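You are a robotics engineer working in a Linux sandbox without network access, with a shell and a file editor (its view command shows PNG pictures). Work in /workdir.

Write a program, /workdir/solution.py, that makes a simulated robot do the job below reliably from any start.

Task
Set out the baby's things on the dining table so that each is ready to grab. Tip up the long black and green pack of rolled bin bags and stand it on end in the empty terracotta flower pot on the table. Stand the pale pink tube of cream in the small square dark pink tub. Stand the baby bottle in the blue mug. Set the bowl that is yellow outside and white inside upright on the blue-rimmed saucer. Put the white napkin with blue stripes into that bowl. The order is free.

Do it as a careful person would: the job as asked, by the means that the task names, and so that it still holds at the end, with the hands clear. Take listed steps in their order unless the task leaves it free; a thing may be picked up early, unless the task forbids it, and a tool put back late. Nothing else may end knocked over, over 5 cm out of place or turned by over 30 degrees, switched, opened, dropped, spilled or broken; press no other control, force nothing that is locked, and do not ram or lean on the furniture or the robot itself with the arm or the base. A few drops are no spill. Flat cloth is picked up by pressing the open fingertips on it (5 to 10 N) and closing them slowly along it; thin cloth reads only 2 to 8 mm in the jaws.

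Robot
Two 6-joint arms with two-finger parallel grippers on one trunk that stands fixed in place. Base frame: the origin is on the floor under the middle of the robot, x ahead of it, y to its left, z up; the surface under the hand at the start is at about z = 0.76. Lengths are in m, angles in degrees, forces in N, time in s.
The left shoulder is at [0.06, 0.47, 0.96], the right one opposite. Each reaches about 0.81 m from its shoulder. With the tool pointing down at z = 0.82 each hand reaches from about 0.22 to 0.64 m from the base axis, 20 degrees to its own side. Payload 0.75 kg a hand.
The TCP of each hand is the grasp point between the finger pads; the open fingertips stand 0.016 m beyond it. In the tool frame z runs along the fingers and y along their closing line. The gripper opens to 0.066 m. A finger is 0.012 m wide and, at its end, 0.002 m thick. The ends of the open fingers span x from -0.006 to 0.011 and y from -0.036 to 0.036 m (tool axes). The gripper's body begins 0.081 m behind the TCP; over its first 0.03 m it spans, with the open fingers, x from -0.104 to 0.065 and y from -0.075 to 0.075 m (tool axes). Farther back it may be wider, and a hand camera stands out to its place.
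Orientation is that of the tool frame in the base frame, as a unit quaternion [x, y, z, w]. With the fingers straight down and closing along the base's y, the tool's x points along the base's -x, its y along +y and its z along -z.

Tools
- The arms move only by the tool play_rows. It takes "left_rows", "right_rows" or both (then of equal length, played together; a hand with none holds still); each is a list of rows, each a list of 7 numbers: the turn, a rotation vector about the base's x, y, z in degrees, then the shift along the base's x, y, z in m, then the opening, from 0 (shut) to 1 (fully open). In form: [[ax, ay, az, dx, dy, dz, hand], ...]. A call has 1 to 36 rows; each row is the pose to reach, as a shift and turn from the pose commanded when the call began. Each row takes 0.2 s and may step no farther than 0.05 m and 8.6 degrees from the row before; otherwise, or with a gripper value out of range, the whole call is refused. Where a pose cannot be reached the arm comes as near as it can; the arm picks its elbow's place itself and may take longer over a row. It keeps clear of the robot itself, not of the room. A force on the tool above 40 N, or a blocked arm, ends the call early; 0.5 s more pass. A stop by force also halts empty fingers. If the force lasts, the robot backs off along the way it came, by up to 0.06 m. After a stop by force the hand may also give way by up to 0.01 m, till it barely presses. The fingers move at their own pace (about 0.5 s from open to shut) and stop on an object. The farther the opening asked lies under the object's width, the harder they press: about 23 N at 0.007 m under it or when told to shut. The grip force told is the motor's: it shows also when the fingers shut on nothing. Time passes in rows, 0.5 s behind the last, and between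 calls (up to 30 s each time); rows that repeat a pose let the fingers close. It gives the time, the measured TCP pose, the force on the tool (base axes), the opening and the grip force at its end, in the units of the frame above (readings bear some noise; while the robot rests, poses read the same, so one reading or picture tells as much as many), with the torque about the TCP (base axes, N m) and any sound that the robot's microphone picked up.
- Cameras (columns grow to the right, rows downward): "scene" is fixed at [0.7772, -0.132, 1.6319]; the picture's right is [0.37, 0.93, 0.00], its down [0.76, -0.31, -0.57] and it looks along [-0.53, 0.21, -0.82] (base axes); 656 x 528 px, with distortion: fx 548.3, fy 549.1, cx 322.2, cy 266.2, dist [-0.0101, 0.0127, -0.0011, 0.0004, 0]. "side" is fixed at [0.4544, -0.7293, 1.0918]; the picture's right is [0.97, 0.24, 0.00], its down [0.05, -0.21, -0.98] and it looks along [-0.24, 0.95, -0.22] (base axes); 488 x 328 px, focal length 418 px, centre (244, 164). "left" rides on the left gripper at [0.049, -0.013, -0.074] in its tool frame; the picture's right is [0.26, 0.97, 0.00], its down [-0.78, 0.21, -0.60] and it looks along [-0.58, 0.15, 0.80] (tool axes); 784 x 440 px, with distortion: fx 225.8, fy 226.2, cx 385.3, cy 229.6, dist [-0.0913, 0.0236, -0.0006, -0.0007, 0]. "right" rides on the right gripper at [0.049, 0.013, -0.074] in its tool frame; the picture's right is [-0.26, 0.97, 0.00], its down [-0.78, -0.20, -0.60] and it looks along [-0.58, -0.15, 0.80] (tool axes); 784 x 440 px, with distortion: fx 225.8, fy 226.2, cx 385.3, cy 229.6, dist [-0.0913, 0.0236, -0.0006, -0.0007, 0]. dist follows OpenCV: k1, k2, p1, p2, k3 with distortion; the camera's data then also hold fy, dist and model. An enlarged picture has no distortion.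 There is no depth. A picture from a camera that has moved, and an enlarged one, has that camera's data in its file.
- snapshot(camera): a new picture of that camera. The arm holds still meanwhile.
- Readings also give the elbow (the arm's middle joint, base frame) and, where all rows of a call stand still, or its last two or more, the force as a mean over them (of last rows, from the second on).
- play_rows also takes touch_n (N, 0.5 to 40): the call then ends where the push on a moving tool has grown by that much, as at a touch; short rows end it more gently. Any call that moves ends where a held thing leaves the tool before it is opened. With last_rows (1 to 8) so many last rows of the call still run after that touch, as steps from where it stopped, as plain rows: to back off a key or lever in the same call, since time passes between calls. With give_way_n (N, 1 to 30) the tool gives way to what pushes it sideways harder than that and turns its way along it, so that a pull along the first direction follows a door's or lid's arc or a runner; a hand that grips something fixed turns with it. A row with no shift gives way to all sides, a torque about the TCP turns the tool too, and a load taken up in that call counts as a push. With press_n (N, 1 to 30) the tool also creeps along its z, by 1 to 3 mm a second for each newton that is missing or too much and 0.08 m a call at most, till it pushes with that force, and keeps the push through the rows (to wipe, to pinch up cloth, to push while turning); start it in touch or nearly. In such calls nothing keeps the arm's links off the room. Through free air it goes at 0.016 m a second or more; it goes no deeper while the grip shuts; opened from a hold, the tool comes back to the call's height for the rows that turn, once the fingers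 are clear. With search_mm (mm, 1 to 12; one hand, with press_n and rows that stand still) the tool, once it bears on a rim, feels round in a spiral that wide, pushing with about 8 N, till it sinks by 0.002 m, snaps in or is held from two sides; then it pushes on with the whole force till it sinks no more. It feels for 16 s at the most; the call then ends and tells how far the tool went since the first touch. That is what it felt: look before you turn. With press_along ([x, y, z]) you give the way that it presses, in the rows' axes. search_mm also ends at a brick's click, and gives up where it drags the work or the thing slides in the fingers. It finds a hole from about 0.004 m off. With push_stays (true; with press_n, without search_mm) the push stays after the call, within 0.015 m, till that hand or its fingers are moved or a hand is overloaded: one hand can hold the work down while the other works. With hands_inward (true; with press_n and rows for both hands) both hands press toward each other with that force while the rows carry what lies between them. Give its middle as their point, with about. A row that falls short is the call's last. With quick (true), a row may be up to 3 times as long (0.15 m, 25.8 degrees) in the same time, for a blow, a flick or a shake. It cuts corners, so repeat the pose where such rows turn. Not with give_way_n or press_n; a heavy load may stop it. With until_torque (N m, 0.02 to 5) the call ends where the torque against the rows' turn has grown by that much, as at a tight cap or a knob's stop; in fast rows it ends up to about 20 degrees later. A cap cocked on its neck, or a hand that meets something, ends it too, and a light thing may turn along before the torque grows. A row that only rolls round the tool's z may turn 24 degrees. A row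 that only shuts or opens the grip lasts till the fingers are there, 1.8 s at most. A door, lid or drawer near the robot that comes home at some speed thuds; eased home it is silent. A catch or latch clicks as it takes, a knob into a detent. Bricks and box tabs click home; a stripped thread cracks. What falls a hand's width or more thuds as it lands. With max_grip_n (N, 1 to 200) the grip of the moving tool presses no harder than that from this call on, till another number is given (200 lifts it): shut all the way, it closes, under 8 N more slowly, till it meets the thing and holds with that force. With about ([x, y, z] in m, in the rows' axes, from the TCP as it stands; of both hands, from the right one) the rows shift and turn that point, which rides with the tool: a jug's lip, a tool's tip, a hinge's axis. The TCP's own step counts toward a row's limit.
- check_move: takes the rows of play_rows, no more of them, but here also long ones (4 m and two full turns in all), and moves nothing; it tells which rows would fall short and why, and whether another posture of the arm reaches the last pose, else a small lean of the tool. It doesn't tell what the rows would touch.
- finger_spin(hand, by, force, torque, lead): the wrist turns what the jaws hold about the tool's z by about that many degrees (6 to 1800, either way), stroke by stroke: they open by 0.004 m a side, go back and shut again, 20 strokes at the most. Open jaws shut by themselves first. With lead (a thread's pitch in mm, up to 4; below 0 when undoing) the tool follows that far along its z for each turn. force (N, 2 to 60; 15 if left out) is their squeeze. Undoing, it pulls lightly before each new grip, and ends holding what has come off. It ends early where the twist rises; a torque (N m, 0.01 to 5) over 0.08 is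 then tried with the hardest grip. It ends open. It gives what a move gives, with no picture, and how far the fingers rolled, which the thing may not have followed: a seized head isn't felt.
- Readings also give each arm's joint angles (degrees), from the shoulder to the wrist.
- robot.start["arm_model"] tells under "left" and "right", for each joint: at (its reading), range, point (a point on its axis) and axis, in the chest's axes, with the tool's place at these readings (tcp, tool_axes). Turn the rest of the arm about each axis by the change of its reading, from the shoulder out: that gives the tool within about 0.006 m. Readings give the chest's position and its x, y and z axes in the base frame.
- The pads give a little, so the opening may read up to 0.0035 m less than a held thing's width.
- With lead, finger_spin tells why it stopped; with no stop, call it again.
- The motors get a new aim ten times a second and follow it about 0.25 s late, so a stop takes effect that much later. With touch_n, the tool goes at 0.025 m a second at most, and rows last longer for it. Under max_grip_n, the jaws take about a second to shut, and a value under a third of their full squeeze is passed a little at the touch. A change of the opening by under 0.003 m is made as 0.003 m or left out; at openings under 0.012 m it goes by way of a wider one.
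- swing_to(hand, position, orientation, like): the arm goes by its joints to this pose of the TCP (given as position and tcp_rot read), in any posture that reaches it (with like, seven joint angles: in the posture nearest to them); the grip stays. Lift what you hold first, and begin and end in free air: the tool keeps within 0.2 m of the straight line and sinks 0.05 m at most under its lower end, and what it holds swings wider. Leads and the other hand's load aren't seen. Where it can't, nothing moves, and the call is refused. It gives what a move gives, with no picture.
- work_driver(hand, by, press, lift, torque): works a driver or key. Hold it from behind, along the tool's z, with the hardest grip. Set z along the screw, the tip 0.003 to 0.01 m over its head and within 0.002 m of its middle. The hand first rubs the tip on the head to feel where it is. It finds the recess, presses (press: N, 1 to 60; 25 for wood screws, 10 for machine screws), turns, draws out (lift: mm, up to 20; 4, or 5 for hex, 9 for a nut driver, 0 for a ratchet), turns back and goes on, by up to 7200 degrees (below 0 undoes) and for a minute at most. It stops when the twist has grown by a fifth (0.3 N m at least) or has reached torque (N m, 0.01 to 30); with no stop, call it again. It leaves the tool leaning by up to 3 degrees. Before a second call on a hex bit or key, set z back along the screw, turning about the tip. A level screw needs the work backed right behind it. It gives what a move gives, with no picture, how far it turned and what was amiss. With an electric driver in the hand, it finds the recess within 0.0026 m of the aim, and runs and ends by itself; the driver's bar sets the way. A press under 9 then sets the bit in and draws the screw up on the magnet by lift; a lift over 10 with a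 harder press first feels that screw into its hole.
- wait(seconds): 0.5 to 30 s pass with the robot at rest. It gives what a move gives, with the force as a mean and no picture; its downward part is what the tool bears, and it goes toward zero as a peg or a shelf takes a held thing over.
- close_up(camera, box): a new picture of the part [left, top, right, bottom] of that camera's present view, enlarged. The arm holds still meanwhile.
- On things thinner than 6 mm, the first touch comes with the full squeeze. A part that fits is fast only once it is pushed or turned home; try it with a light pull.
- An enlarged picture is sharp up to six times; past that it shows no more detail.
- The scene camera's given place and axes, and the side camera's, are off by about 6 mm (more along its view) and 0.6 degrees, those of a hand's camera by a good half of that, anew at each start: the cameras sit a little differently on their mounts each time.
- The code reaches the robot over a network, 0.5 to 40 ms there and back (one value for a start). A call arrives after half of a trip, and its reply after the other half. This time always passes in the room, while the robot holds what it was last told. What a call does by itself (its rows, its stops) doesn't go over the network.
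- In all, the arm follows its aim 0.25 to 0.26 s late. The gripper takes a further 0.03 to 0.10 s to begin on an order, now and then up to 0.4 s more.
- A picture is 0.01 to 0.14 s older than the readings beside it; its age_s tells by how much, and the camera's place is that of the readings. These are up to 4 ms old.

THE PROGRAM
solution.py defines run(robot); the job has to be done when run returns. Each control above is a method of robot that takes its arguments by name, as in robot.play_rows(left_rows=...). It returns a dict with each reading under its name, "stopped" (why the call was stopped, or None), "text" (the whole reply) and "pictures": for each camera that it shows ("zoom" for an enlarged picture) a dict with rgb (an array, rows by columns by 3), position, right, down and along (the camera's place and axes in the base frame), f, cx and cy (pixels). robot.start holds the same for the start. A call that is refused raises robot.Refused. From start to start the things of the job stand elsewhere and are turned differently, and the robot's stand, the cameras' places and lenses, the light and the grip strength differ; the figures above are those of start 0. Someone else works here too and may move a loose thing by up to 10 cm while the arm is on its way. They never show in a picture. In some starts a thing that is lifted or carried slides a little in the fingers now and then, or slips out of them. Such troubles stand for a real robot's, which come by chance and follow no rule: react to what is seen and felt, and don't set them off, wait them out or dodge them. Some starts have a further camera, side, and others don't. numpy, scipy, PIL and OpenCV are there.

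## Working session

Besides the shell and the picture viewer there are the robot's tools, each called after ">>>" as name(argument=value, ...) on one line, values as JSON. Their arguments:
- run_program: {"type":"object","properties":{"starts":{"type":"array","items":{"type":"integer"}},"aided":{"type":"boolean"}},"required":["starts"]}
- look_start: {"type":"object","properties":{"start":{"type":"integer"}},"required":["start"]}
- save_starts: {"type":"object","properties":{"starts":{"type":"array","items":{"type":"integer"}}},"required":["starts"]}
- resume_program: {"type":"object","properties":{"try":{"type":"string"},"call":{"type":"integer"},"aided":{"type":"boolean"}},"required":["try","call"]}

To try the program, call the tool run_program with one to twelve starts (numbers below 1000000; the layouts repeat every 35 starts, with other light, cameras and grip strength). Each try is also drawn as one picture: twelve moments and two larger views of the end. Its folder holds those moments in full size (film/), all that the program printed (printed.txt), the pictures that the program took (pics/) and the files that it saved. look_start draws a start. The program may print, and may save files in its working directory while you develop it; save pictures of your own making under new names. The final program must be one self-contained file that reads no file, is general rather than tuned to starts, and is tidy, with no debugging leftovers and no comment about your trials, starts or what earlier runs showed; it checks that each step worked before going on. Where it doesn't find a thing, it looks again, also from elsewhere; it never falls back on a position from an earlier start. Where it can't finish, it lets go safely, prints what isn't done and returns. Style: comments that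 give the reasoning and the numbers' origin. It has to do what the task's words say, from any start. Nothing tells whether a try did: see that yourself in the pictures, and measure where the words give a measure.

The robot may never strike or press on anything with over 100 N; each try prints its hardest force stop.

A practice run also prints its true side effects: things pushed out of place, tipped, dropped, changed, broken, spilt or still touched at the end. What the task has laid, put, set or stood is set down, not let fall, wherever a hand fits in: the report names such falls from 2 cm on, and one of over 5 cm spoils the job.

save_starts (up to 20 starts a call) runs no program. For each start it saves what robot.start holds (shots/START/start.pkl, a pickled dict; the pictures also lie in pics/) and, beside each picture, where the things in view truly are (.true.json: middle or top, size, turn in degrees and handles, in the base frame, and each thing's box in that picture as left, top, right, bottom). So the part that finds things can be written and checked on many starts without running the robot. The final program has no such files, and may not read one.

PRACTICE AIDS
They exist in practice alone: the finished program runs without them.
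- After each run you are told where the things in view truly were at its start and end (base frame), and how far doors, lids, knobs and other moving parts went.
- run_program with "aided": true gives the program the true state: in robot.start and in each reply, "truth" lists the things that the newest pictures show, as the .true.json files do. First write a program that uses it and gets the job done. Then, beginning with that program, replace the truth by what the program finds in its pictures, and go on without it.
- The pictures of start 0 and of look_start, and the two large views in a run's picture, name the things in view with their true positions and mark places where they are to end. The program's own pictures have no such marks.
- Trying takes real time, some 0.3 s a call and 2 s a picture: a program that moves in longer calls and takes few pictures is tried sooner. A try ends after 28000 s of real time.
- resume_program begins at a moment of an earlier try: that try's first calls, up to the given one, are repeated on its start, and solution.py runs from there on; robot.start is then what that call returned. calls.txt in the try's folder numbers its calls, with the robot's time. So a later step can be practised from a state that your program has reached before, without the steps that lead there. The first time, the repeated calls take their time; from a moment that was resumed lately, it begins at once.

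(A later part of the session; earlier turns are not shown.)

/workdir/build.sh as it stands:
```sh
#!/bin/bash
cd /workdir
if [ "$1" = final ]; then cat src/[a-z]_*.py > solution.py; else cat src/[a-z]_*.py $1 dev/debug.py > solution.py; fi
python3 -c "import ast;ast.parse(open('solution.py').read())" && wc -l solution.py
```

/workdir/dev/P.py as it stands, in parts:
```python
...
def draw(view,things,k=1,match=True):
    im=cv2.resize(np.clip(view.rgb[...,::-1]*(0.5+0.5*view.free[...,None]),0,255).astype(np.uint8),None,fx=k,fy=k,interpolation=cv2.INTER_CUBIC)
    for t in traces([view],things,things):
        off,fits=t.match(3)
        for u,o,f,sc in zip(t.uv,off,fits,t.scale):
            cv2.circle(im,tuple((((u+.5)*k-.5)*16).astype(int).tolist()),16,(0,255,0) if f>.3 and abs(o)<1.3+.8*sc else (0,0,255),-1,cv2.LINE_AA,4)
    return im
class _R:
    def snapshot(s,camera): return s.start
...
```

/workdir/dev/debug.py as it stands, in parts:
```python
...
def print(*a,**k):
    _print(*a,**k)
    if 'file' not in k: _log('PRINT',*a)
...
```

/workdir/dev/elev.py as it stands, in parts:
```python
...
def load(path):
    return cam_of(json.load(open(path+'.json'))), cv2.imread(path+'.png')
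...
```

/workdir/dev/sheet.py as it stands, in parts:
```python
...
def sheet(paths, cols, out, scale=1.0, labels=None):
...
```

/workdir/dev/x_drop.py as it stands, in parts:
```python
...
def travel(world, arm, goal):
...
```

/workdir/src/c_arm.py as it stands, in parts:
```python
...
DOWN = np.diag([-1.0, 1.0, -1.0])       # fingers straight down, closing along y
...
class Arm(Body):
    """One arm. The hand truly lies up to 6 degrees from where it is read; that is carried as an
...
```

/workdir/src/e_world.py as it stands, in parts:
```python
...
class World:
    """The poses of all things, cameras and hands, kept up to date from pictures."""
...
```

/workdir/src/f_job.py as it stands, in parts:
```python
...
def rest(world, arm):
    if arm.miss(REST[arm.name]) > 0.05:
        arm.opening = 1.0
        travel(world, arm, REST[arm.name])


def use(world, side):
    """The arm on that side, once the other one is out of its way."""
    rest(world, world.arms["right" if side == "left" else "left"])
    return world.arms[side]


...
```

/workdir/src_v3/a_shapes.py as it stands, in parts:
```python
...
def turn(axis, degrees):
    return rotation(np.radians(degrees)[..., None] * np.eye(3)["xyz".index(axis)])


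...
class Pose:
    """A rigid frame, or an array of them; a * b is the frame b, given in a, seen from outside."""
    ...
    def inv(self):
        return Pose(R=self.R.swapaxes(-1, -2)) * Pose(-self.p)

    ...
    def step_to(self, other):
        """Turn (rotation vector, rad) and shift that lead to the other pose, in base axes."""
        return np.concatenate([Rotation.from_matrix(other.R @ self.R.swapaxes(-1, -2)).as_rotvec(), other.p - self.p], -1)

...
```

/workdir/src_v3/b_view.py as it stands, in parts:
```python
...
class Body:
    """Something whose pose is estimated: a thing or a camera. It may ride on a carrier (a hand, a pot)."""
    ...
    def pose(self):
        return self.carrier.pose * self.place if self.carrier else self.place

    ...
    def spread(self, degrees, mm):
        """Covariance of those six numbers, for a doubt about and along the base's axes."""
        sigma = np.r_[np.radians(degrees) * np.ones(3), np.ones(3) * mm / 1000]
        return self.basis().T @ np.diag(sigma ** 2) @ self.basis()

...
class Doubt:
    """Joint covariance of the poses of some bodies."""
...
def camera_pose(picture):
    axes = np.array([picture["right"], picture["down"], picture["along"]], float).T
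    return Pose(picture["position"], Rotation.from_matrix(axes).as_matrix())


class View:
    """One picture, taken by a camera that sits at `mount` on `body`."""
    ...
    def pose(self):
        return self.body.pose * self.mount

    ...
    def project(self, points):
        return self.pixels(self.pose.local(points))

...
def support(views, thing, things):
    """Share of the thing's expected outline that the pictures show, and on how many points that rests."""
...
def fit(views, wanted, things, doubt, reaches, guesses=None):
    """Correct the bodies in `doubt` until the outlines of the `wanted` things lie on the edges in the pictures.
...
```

View /workdir/runs/021_start67/film.png

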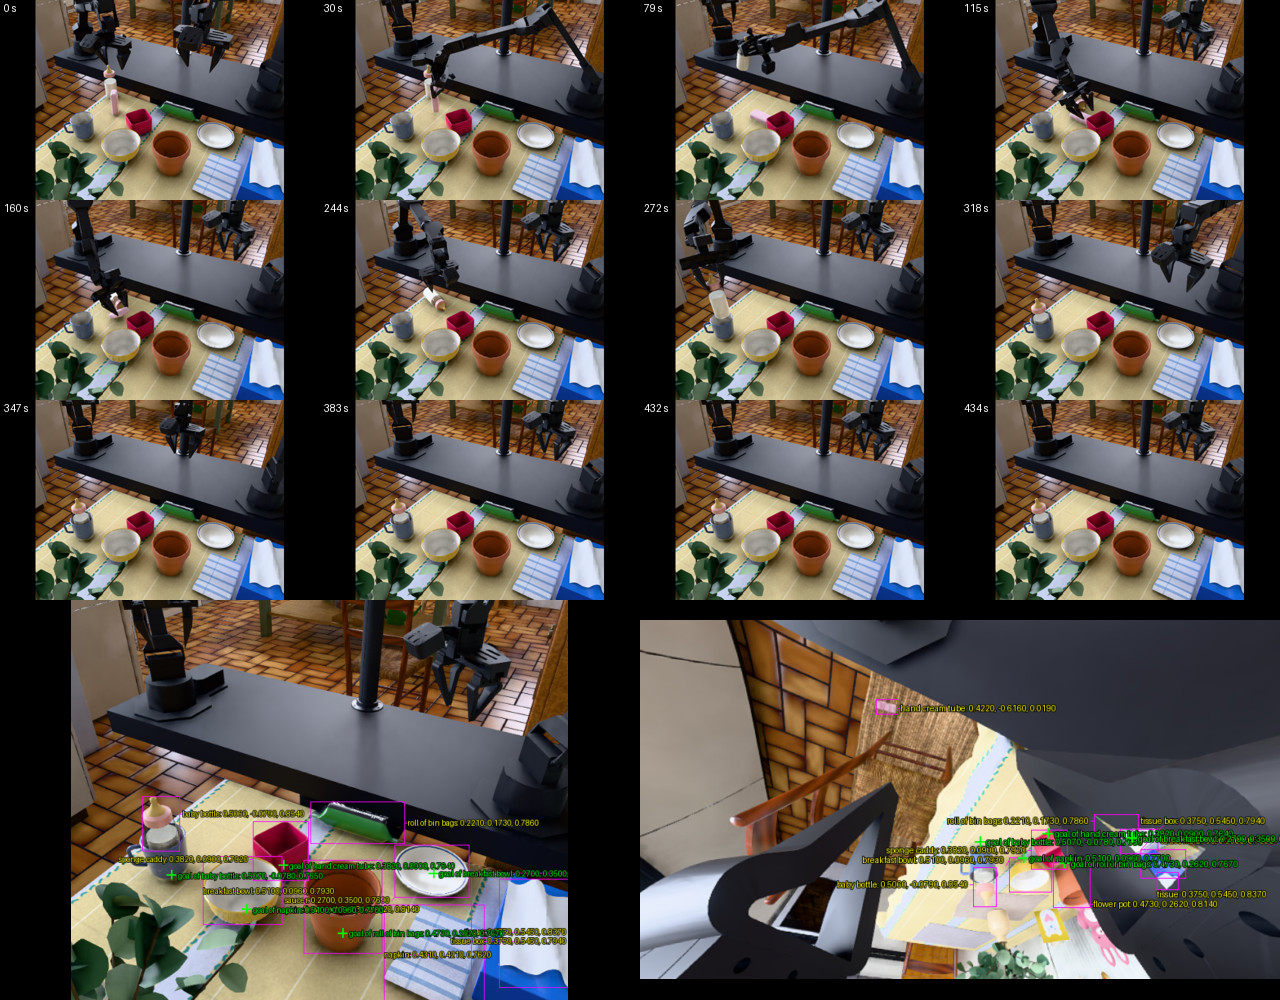

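```bash
cd /workdir && python3 - <<'EOF'
import cv2,numpy as np
a=[cv2.imread(f'runs/021_start64/look{l:03d}.jpg') for l in (5,6)]+[cv2.imread('runs/021_start64/look015.jpg')]
cv2.imwrite('view/d.png',cv2.resize(np.vstack(a),None,fx=.8,fy=.8,interpolation=cv2.INTER_AREA))
EOF
```

```text
(no output)
```

View /workdir/view/d.png

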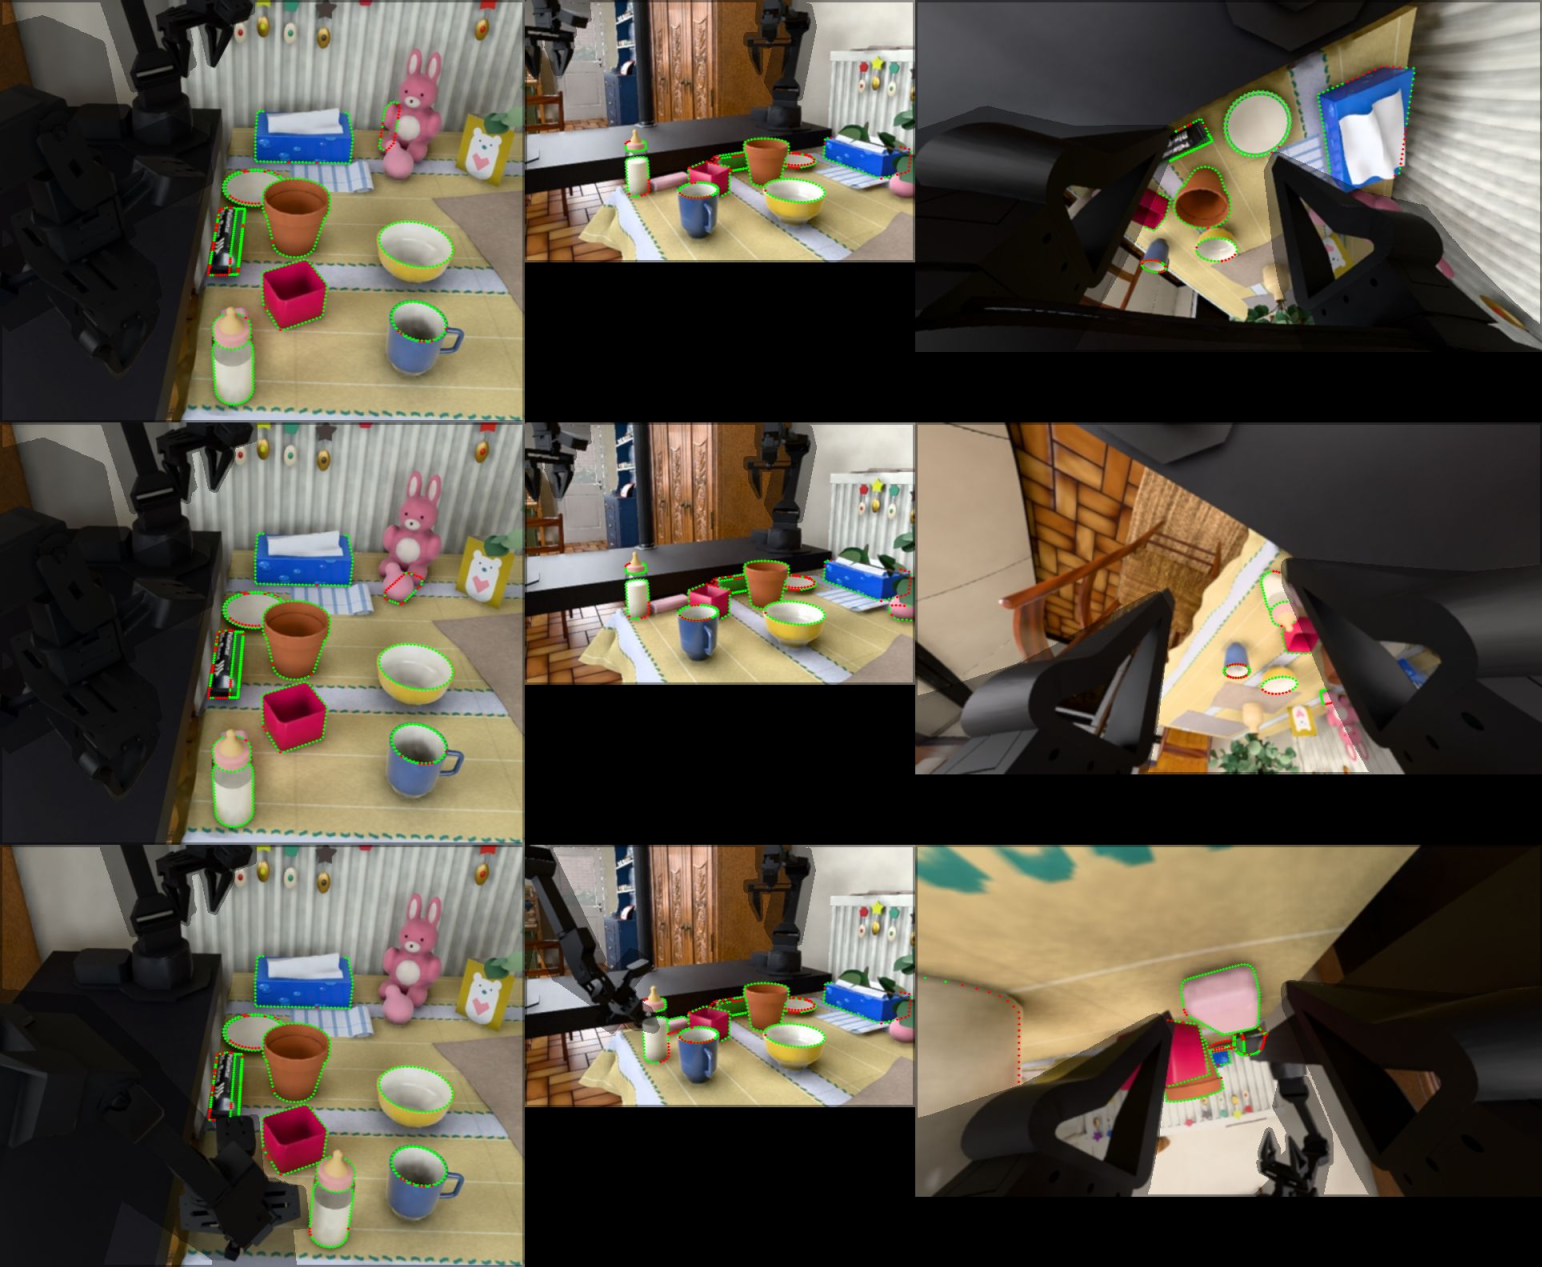

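```bash
cd /workdir && grep -n -B6 -A2 '^173.8' runs/021_start60/log.txt | cut -c1-220 | head -14; cat > dev/x_probe.py <<'EOF'


def run(robot):
    def show(r): print({k: r[k] for k in ("right_position", "right_wrist_force", "right_moment", "right_gripper_width", "right_joint angles")})
    show(robot.start)
    for cam in ("scene", "side", "right"):
        robot.snapshot(camera=cam)
    p = robot.snapshot(camera="side")["pictures"]["side"]
    v = View(p, Body(camera_pose(p))); u = v.project(np.array([[0.317, -0.14, 0.79]]))[0]
    robot.close_up(camera="side", box=[int(u[0] - 60), int(u[1] - 60), int(u[0] + 60), int(u[1] + 30)])
    p = robot.snapshot(camera="scene")["pictures"]["scene"]
    v = View(p, Body(camera_pose(p))); u = v.project(np.array([[0.317, -0.14, 0.79]]))[0]
    robot.close_up(camera="scene", box=[int(u[0] - 70), int(u[1] - 70), int(u[0] + 70), int(u[1] + 40)])
    for k in range(3):
        show(robot.play_rows(right_rows=[[0, 0, 0, 0, 0, 0.004, 1]] * 3))
EOF
./build.sh dev/x_probe.py
```

```text
90-165.6 #138 look 26 right hand by [-0.1 -0.3 -0.9] [ 2.9 -2.2 -0.2] shift [-1.  9.  0.]  | tub err [-3.   3.8  0.7] tilt 0/0 z 0.792 | bottle* err [-0.6  0.1 -0. ] tilt 1/1 z 0.854 sup bottle 0.74/56
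91-168.1 #139   move right to [ 314.7 -160.8  838.3] tilt 23 len 43 top 881 err [ 0.4 -0.2 -0. ] [ 0.2 -0.   3.1] w 65.7
92-168.1 #142 look 27 right hand by [-0.1  0.2  0.2] [-0.1 -0.6  0. ] shift [-1.  9.  0.]  | tub err [-3.2  3.2  0.7] tilt 0/0 z 0.792 | bottle* err [-0.9 -0.1 -0.1] tilt 1/1 z 0.854 sup bottle 0.73/56
93-170.3 #143   move right to [ 315.4 -149.9  810.5] tilt 23 len 33 top 841 err [-0.  -0.   0.1] [0.8 0.9 2.1] w 65.7
94-170.3 #146 look 28 right hand by [-0.   0.1  0. ] [ 0.3 -1.1  0.5] shift [-1.  9.  0.]  | tub err [-3.3  2.7  0.6] tilt 0/0 z 0.792 | bottle* err [-0.9 -0.1 -0.1] tilt 1/1 z 0.854 sup bottle 0.73/56
95-172.6 #147   move right to [ 316.7 -138.3  782.7] tilt 22 len 33 top 813 err [ 0.2 -0.5  0.8] [ 0.2 -1.   4.8] w 66.0
96:173.8 #148 REPLY [] t: 173.8 | left_position: [0.1655, 0.322, 1.0639] | left_tcp_rot: [0.345, 0.939, -0.006, -0.001] | left_wrist_force: [0.5, -0.8, 0.3] | left_moment: [0.0, -0.01, 0.0] | left_gripper_width: 0.066 | 
97:173.8 #148   move right to [ 316.7 -138.3  782.7] tilt 22 len 5 top 787 err [ 0.4 -0.2  0.8] [ 0.1 -1.   4.6] w 65.8
98:173.8 #148 PRINT Trouble: stopped in row 3 (right hand): the force on the tool passed its limit at 40 N (the readings are from after the stop); the commanded pose is now the measured one
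99-175.3 #149   width 66 -> 65.7 force 0.0 hand moved [0.  0.1 0.1]
100-178.1 #150   move right to [ 315.1 -162.6  842.7] tilt 23 len 60 top 843 err [-0.7  0.6  0.3] [-0.3 -1.2 -3.9] w 65.7
1689 solution.py
```

>>> resume_program(try="021_start60", call=147)

```text
start 60: the program ran to its end; ended at 176 s after 10 calls; force stops 1, the hardest at 40 N; side effects: none; picture: runs/022_start60/film.png
truly, at the start (base frame, m): roll of bin bags middle [0.279, 0.11, 0.786], turned -90.0 degrees; hand cream tube middle [0.283, -0.091, 0.815], turned 32.0 degrees; pink caddy top [0.395, 0.008, 0.764], turned 111.0 degrees; baby bottle middle [0.332, -0.192, 0.842], turned 161.0 degrees; breakfast bowl middle [0.561, 0.023, 0.793], turned 175.0 degrees; saucer middle [0.314, 0.334, 0.769], turned -168.0 degrees; napkin middle [0.481, 0.371, 0.762], its own corners [[0.397, 0.42, 0.76], [0.397, 0.42, 0.761], [0.396, 0.419, 0.761], [0.397, 0.42, 0.761]], 28% lying open; sponge caddy middle [0.395, 0.008, 0.792], turned 111.0 degrees; tea mug middle [0.512, -0.125, 0.805], turned -68.0 degrees; flower pot middle [0.52, 0.178, 0.814], turned -172.0 degrees; tissue middle [0.425, 0.495, 0.837], its own corners [[0.336, 0.538, 0.828], [0.346, 0.431, 0.837], [0.514, 0.453, 0.828], [0.504, 0.558, 0.836]], 84% lying open; tissue box middle [0.425, 0.495, 0.794], turned -90.0 degrees
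truly, at the end (base frame, m): roll of bin bags middle [0.279, 0.11, 0.786], turned -90.0 degrees; hand cream tube middle [0.323, -0.107, 0.772], turned -4.0 degrees; pink caddy top [0.395, 0.008, 0.764], turned 111.0 degrees; baby bottle middle [0.507, -0.111, 0.854], turned 180.0 degrees; breakfast bowl middle [0.561, 0.023, 0.793], turned 175.0 degrees; saucer middle [0.314, 0.334, 0.769], turned -168.0 degrees; napkin middle [0.481, 0.371, 0.762], its own corners [[0.397, 0.42, 0.76], [0.397, 0.42, 0.761], [0.396, 0.419, 0.761], [0.397, 0.42, 0.761]], 28% lying open; sponge caddy middle [0.395, 0.008, 0.792], turned 111.0 degrees; tea mug middle [0.512, -0.125, 0.805], turned -68.0 degrees; charm magnet middle [0.27, 0.644, 1.023], turned 0.0 degrees; charm magnet middle [0.325, 0.644, 1.042], turned 0.0 degrees; flower pot middle [0.52, 0.178, 0.814], turned -172.0 degrees; tissue middle [0.425, 0.495, 0.837], its own corners [[0.336, 0.538, 0.828], [0.346, 0.431, 0.837], [0.514, 0.453, 0.828], [0.504, 0.558, 0.836]], 84% lying open; charm magnet middle [0.39, 0.644, 1.023], turned 0.0 degrees; tea towel middle [0.288, 0.706, 1.124], its own corners [[0.189, 0.643, 1.121], [0.196, 0.643, 1.123], [0.194, 0.645, 1.123], [0.193, 0.656, 1.126]], 27% lying open; tissue box middle [0.425, 0.495, 0.794], turned -90.0 degrees
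{'right_position': [0.3148, -0.1391, 0.7776], 'right_wrist_force': [-10.4, -18.8, 23.0], 'right_moment': [-0.43, 0.87, 0.64], 'right_gripper_width': 0.066, 'right_joint angles': [46.6, 24.8, 0.0, 119.6, 35.9, 21.1, -73.1]}
{'right_position': [0.3148, -0.1392, 0.7776], 'right_wrist_force': [-8.0, -14.4, 13.7], 'right_moment': [-0.07, 0.33, 0.21], 'right_gripper_width': 0.066, 'right_joint angles': [46.6, 24.8, 0.0, 119.6, 35.5, 21.1, -72.4]}
{'right_position': [0.3146, -0.1395, 0.7776], 'right_wrist_force': [-4.6, -7.1, 3.3], 'right_moment': [0.07, -0.08, -0.06], 'right_gripper_width': 0.0657, 'right_joint angles': [46.7, 24.8, 0.0, 119.5, 34.6, 21.3, -70.8]}
{'right_position': [0.3135, -0.1394, 0.7777], 'right_wrist_force': [-4.5, -5.8, -1.0], 'right_moment': [0.09, -0.27, -0.14], 'right_gripper_width': 0.0657, 'right_joint angles': [46.9, 24.8, 0.0, 119.4, 33.8, 21.6, -69.9]}
```

```bash
cd /workdir && ls runs/022_start60/pics; python3 - <<'EOF'
import cv2,glob,numpy as np
fs=sorted(glob.glob('runs/022_start60/pics/*zoom*.png'))+sorted(glob.glob('runs/022_start60/pics/*right.png'))[-1:]
ims=[cv2.imread(f) for f in fs]; ims=[cv2.resize(i,(int(i.shape[1]*450/i.shape[0]),450)) for i in ims]
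cv2.imwrite('view/d.png',np.hstack(ims)); print(fs)
EOF
```

```text
170_scene.json
170_scene.png
171_side.json
171_side.png
172_right.json
172_right.png
173_side.json
173_side.png
174_zoom.json
174_zoom.png
175_scene.json
175_scene.png
176_zoom.json
176_zoom.png
['runs/022_start60/pics/174_zoom.png', 'runs/022_start60/pics/176_zoom.png', 'runs/022_start60/pics/172_right.png']
```

View /workdir/view/d.png

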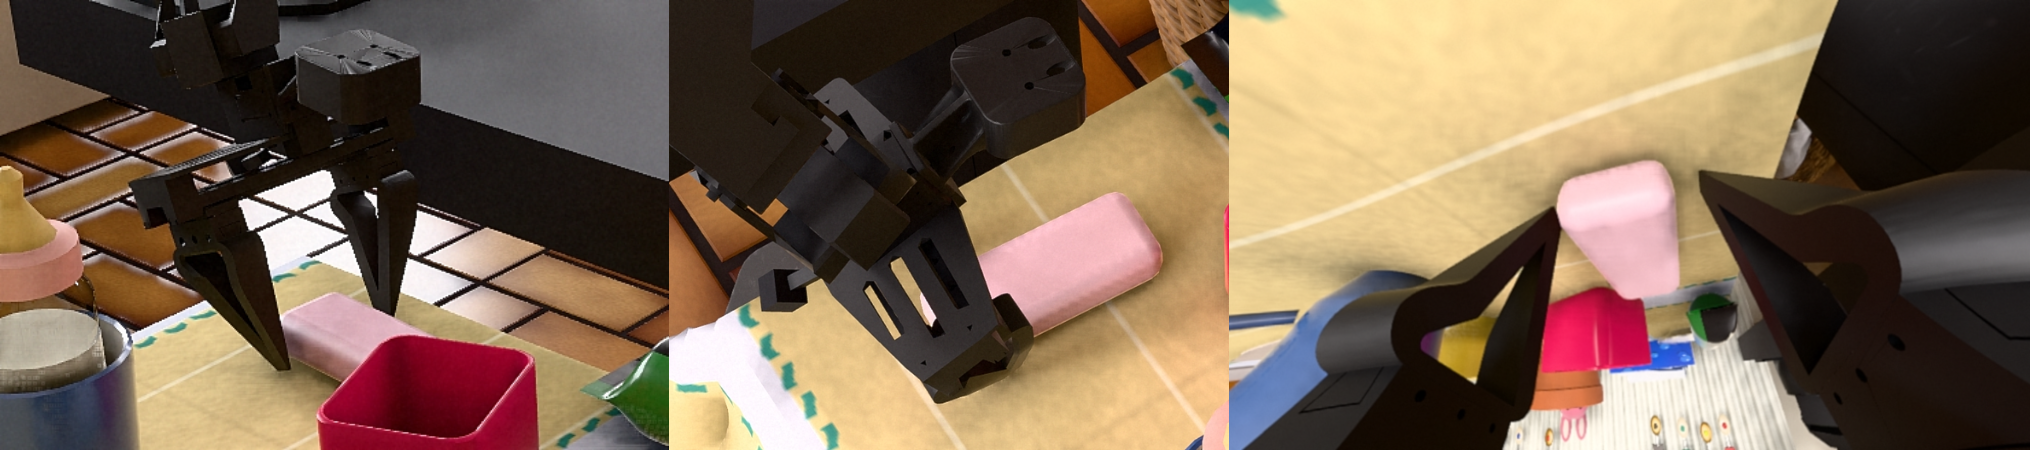

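>>> save_starts(starts=[60,64])

```text
shots/60: start.pkl, pics/000_scene.true.json, pics/000_right.true.json, pics/000_left.true.json, pics/000_side.true.json
shots/64: start.pkl, pics/000_scene.true.json, pics/000_right.true.json, pics/000_left.true.json, pics/000_side.true.json
```

```bash
cd /workdir && cat > dev/q1.py <<'EOF'
import sys; sys.path.insert(0,'dev')
from P import *; from PIL import Image; from sheet import sheet
def pic(f):
    d=json.load(open(f+'.json')); d['rgb']=np.array(Image.open(f+'.png').convert('RGB')); return d
def seat(picture,pose,mount):
    view, tips = View(picture, Body(pose), mount), Body(pose, "fingers")
    fit([view], [tips], [tips], Doubt({tips: tips.spread(0.35, 3.5)}), (5, 3, 2, 1))
    s=Pose().step_to(pose.inv()*tips.pose)
    return np.degrees(s[:3]),s[3:]*1000,np.round(support([view],tips,[tips]),2),draw(view,[tips])
if __name__=='__main__':
  for run,side in (('021_start60','right'),('021_start64','right')):
    r=_R=type('R',(),{})(); r.start=pickle.load(open('shots/%s/start.pkl'%run[-2:],'rb')); arm=Arm(r,side)
    ims=[]
    for f in sorted(glob.glob(f'runs/{run}/pics/*_{side}.png'))[:40:3]:
        p=pic(f[:-4]); pose=camera_pose(p)*arm.mount.inv()
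        o=seat(p,pose,arm.mount); print(run,f[-13:],*o[:3]); ims.append(o[3][60:380,170:600])
    sheet(ims[:8],4,f'view/q_{run[-2:]}.png')
EOF
python3 dev/q1.py
```

```text
021_start60 000_right.png [ 0.04  0.03 -0.04] [ 1.55 -1.14 -8.78] [ 0.59 41.62]
021_start60 017_right.png [ 0.02  0.   -0.04] [-2.42 -0.66 -0.55] [ 0.22 41.05]
021_start60 045_right.png [ 0.17  0.05 -0.37] [ 0.6  -0.68 -4.66] [ 0.71 41.52]
021_start60 057_right.png [ 0.04  0.06 -0.09] [-1.77  0.63  2.24] [ 0.56 41.33]
021_start60 086_right.png [-0.04 -0.01  0.02] [-2.6   0.88  4.15] [ 0.43 41.21]
021_start60 108_right.png [ 0.05  0.02 -0.08] [-0.41 -0.32 -2.74] [ 0.53 41.29]
021_start60 120_right.png [-0.01  0.   -0.01] [-2.44  0.81  3.8 ] [ 0.35 41.21]
021_start60 137_right.png [-0.1  -0.05  0.16] [-3.26  1.87 -0.97] [ 0.32 41.17]
021_start60 153_right.png [-0.04 -0.06  0.06] [-2.59  0.73  3.18] [ 0.48 41.33]
021_start60 175_right.png [ 0.06  0.03 -0.13] [-0.37 -0.41 -2.6 ] [ 0.66 41.29]
021_start60 188_right.png [ 0.01 -0.   -0.02] [-3.41  1.12 -0.94] [ 0.08 41.17]
021_start60 211_right.png [-0.    0.    0.02] [ 2.48 -1.72  0.22] [ 0.06 40.8 ]
021_start60 232_right.png [-0.05  0.03  0.1 ] [-1.58 -4.84 -3.17] [ 0.26 41.45]
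021_start60 249_right.png [-0.03  0.    0.03] [-2.73  0.96  4.03] [ 0.45 41.21]
021_start64 000_right.png [ 0.25  0.04 -0.46] [  1.44  -0.5  -11.81] [ 0.75 42.  ]
021_start64 051_right.png [ 0.01  0.02 -0.08] [-2.79  1.75 -0.03] [ 0.72 41.17]
021_start64 066_right.png [ 0.12  0.06 -0.27] [-6.48 -0.51  2.82] [ 0.63 41.5 ]
021_start64 092_right.png [ 0.01  0.01 -0.02] [-2.78  1.68 -0.4 ] [ 0.23 41.17]
021_start64 157_right.png [ 0.01  0.02 -0.05] [-3.67  6.19 -2.33] [ 0.37 41.78]
021_start64 179_right.png [ 0.02  0.01 -0.05] [-2.78  1.72 -0.13] [ 0.55 41.17]
021_start64 192_right.png [ 0.05  0.03 -0.07] [-3.15 -4.96 -4.66] [ 0.38 41.45]
021_start64 215_right.png [ 0.05  0.02 -0.1 ] [-1.99  5.21 -6.27] [ 0.44 41.62]
```

View /workdir/view/q_60.png

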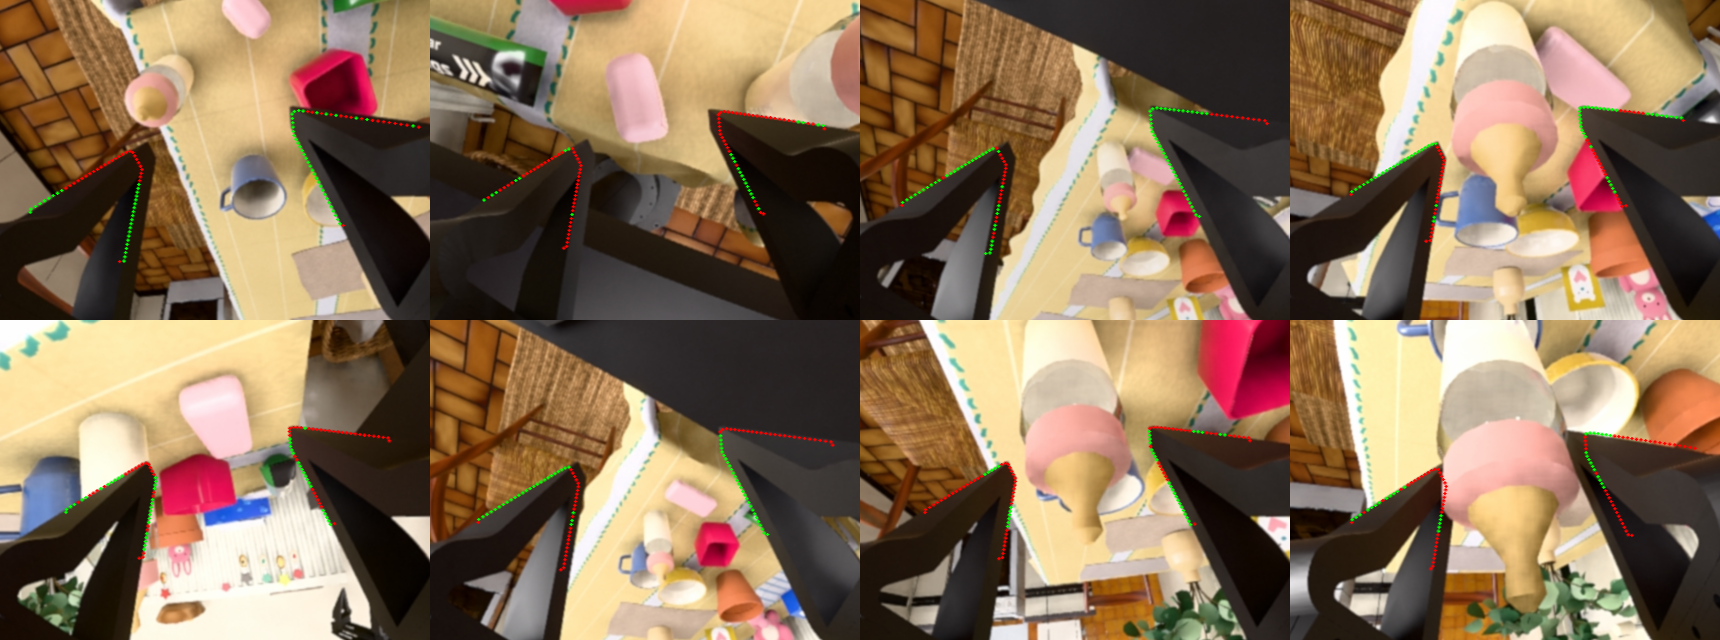

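```bash
cd /workdir && cat > dev/x_cal.py <<'EOF'


def run(robot):
    world = World(robot); out = {}
    for arm in world.arms.values():
        arm.mount = arm.pose.inv() * camera_pose(robot.start["pictures"][arm.name])
        out[arm.name] = [(robot.start["pictures"][arm.name], arm.pose.p, arm.pose.R, arm.width)]
    for arm in world.arms.values():
        rest(world, arm)
    for side, poses in (("left", [(0.19, 0.16, -10), (0.33, 0.34, -20), (0.22, 0.22, -35), (0.22, 0.22, 10)]),
                        ("right", [(0.20, -0.12, 10), (0.36, -0.05, 30), (0.22, -0.07, 45), (0.22, -0.07, 20)])):
        arm = use(world, side)
        out[side].append((robot.snapshot(camera=side)["pictures"][side], arm.pose.p, arm.pose.R, arm.width))
        for x, y, yaw in poses:
            travel(world, arm, Pose((x, y, 1.04), turn("z", yaw) @ DOWN))
            out[side].append((robot.snapshot(camera=side)["pictures"][side], arm.pose.p, arm.pose.R, arm.width))
    _pk.dump(out, open("cal.pkl", "wb"))
EOF
./build.sh dev/x_cal.py
```

```text
1691 solution.py
```

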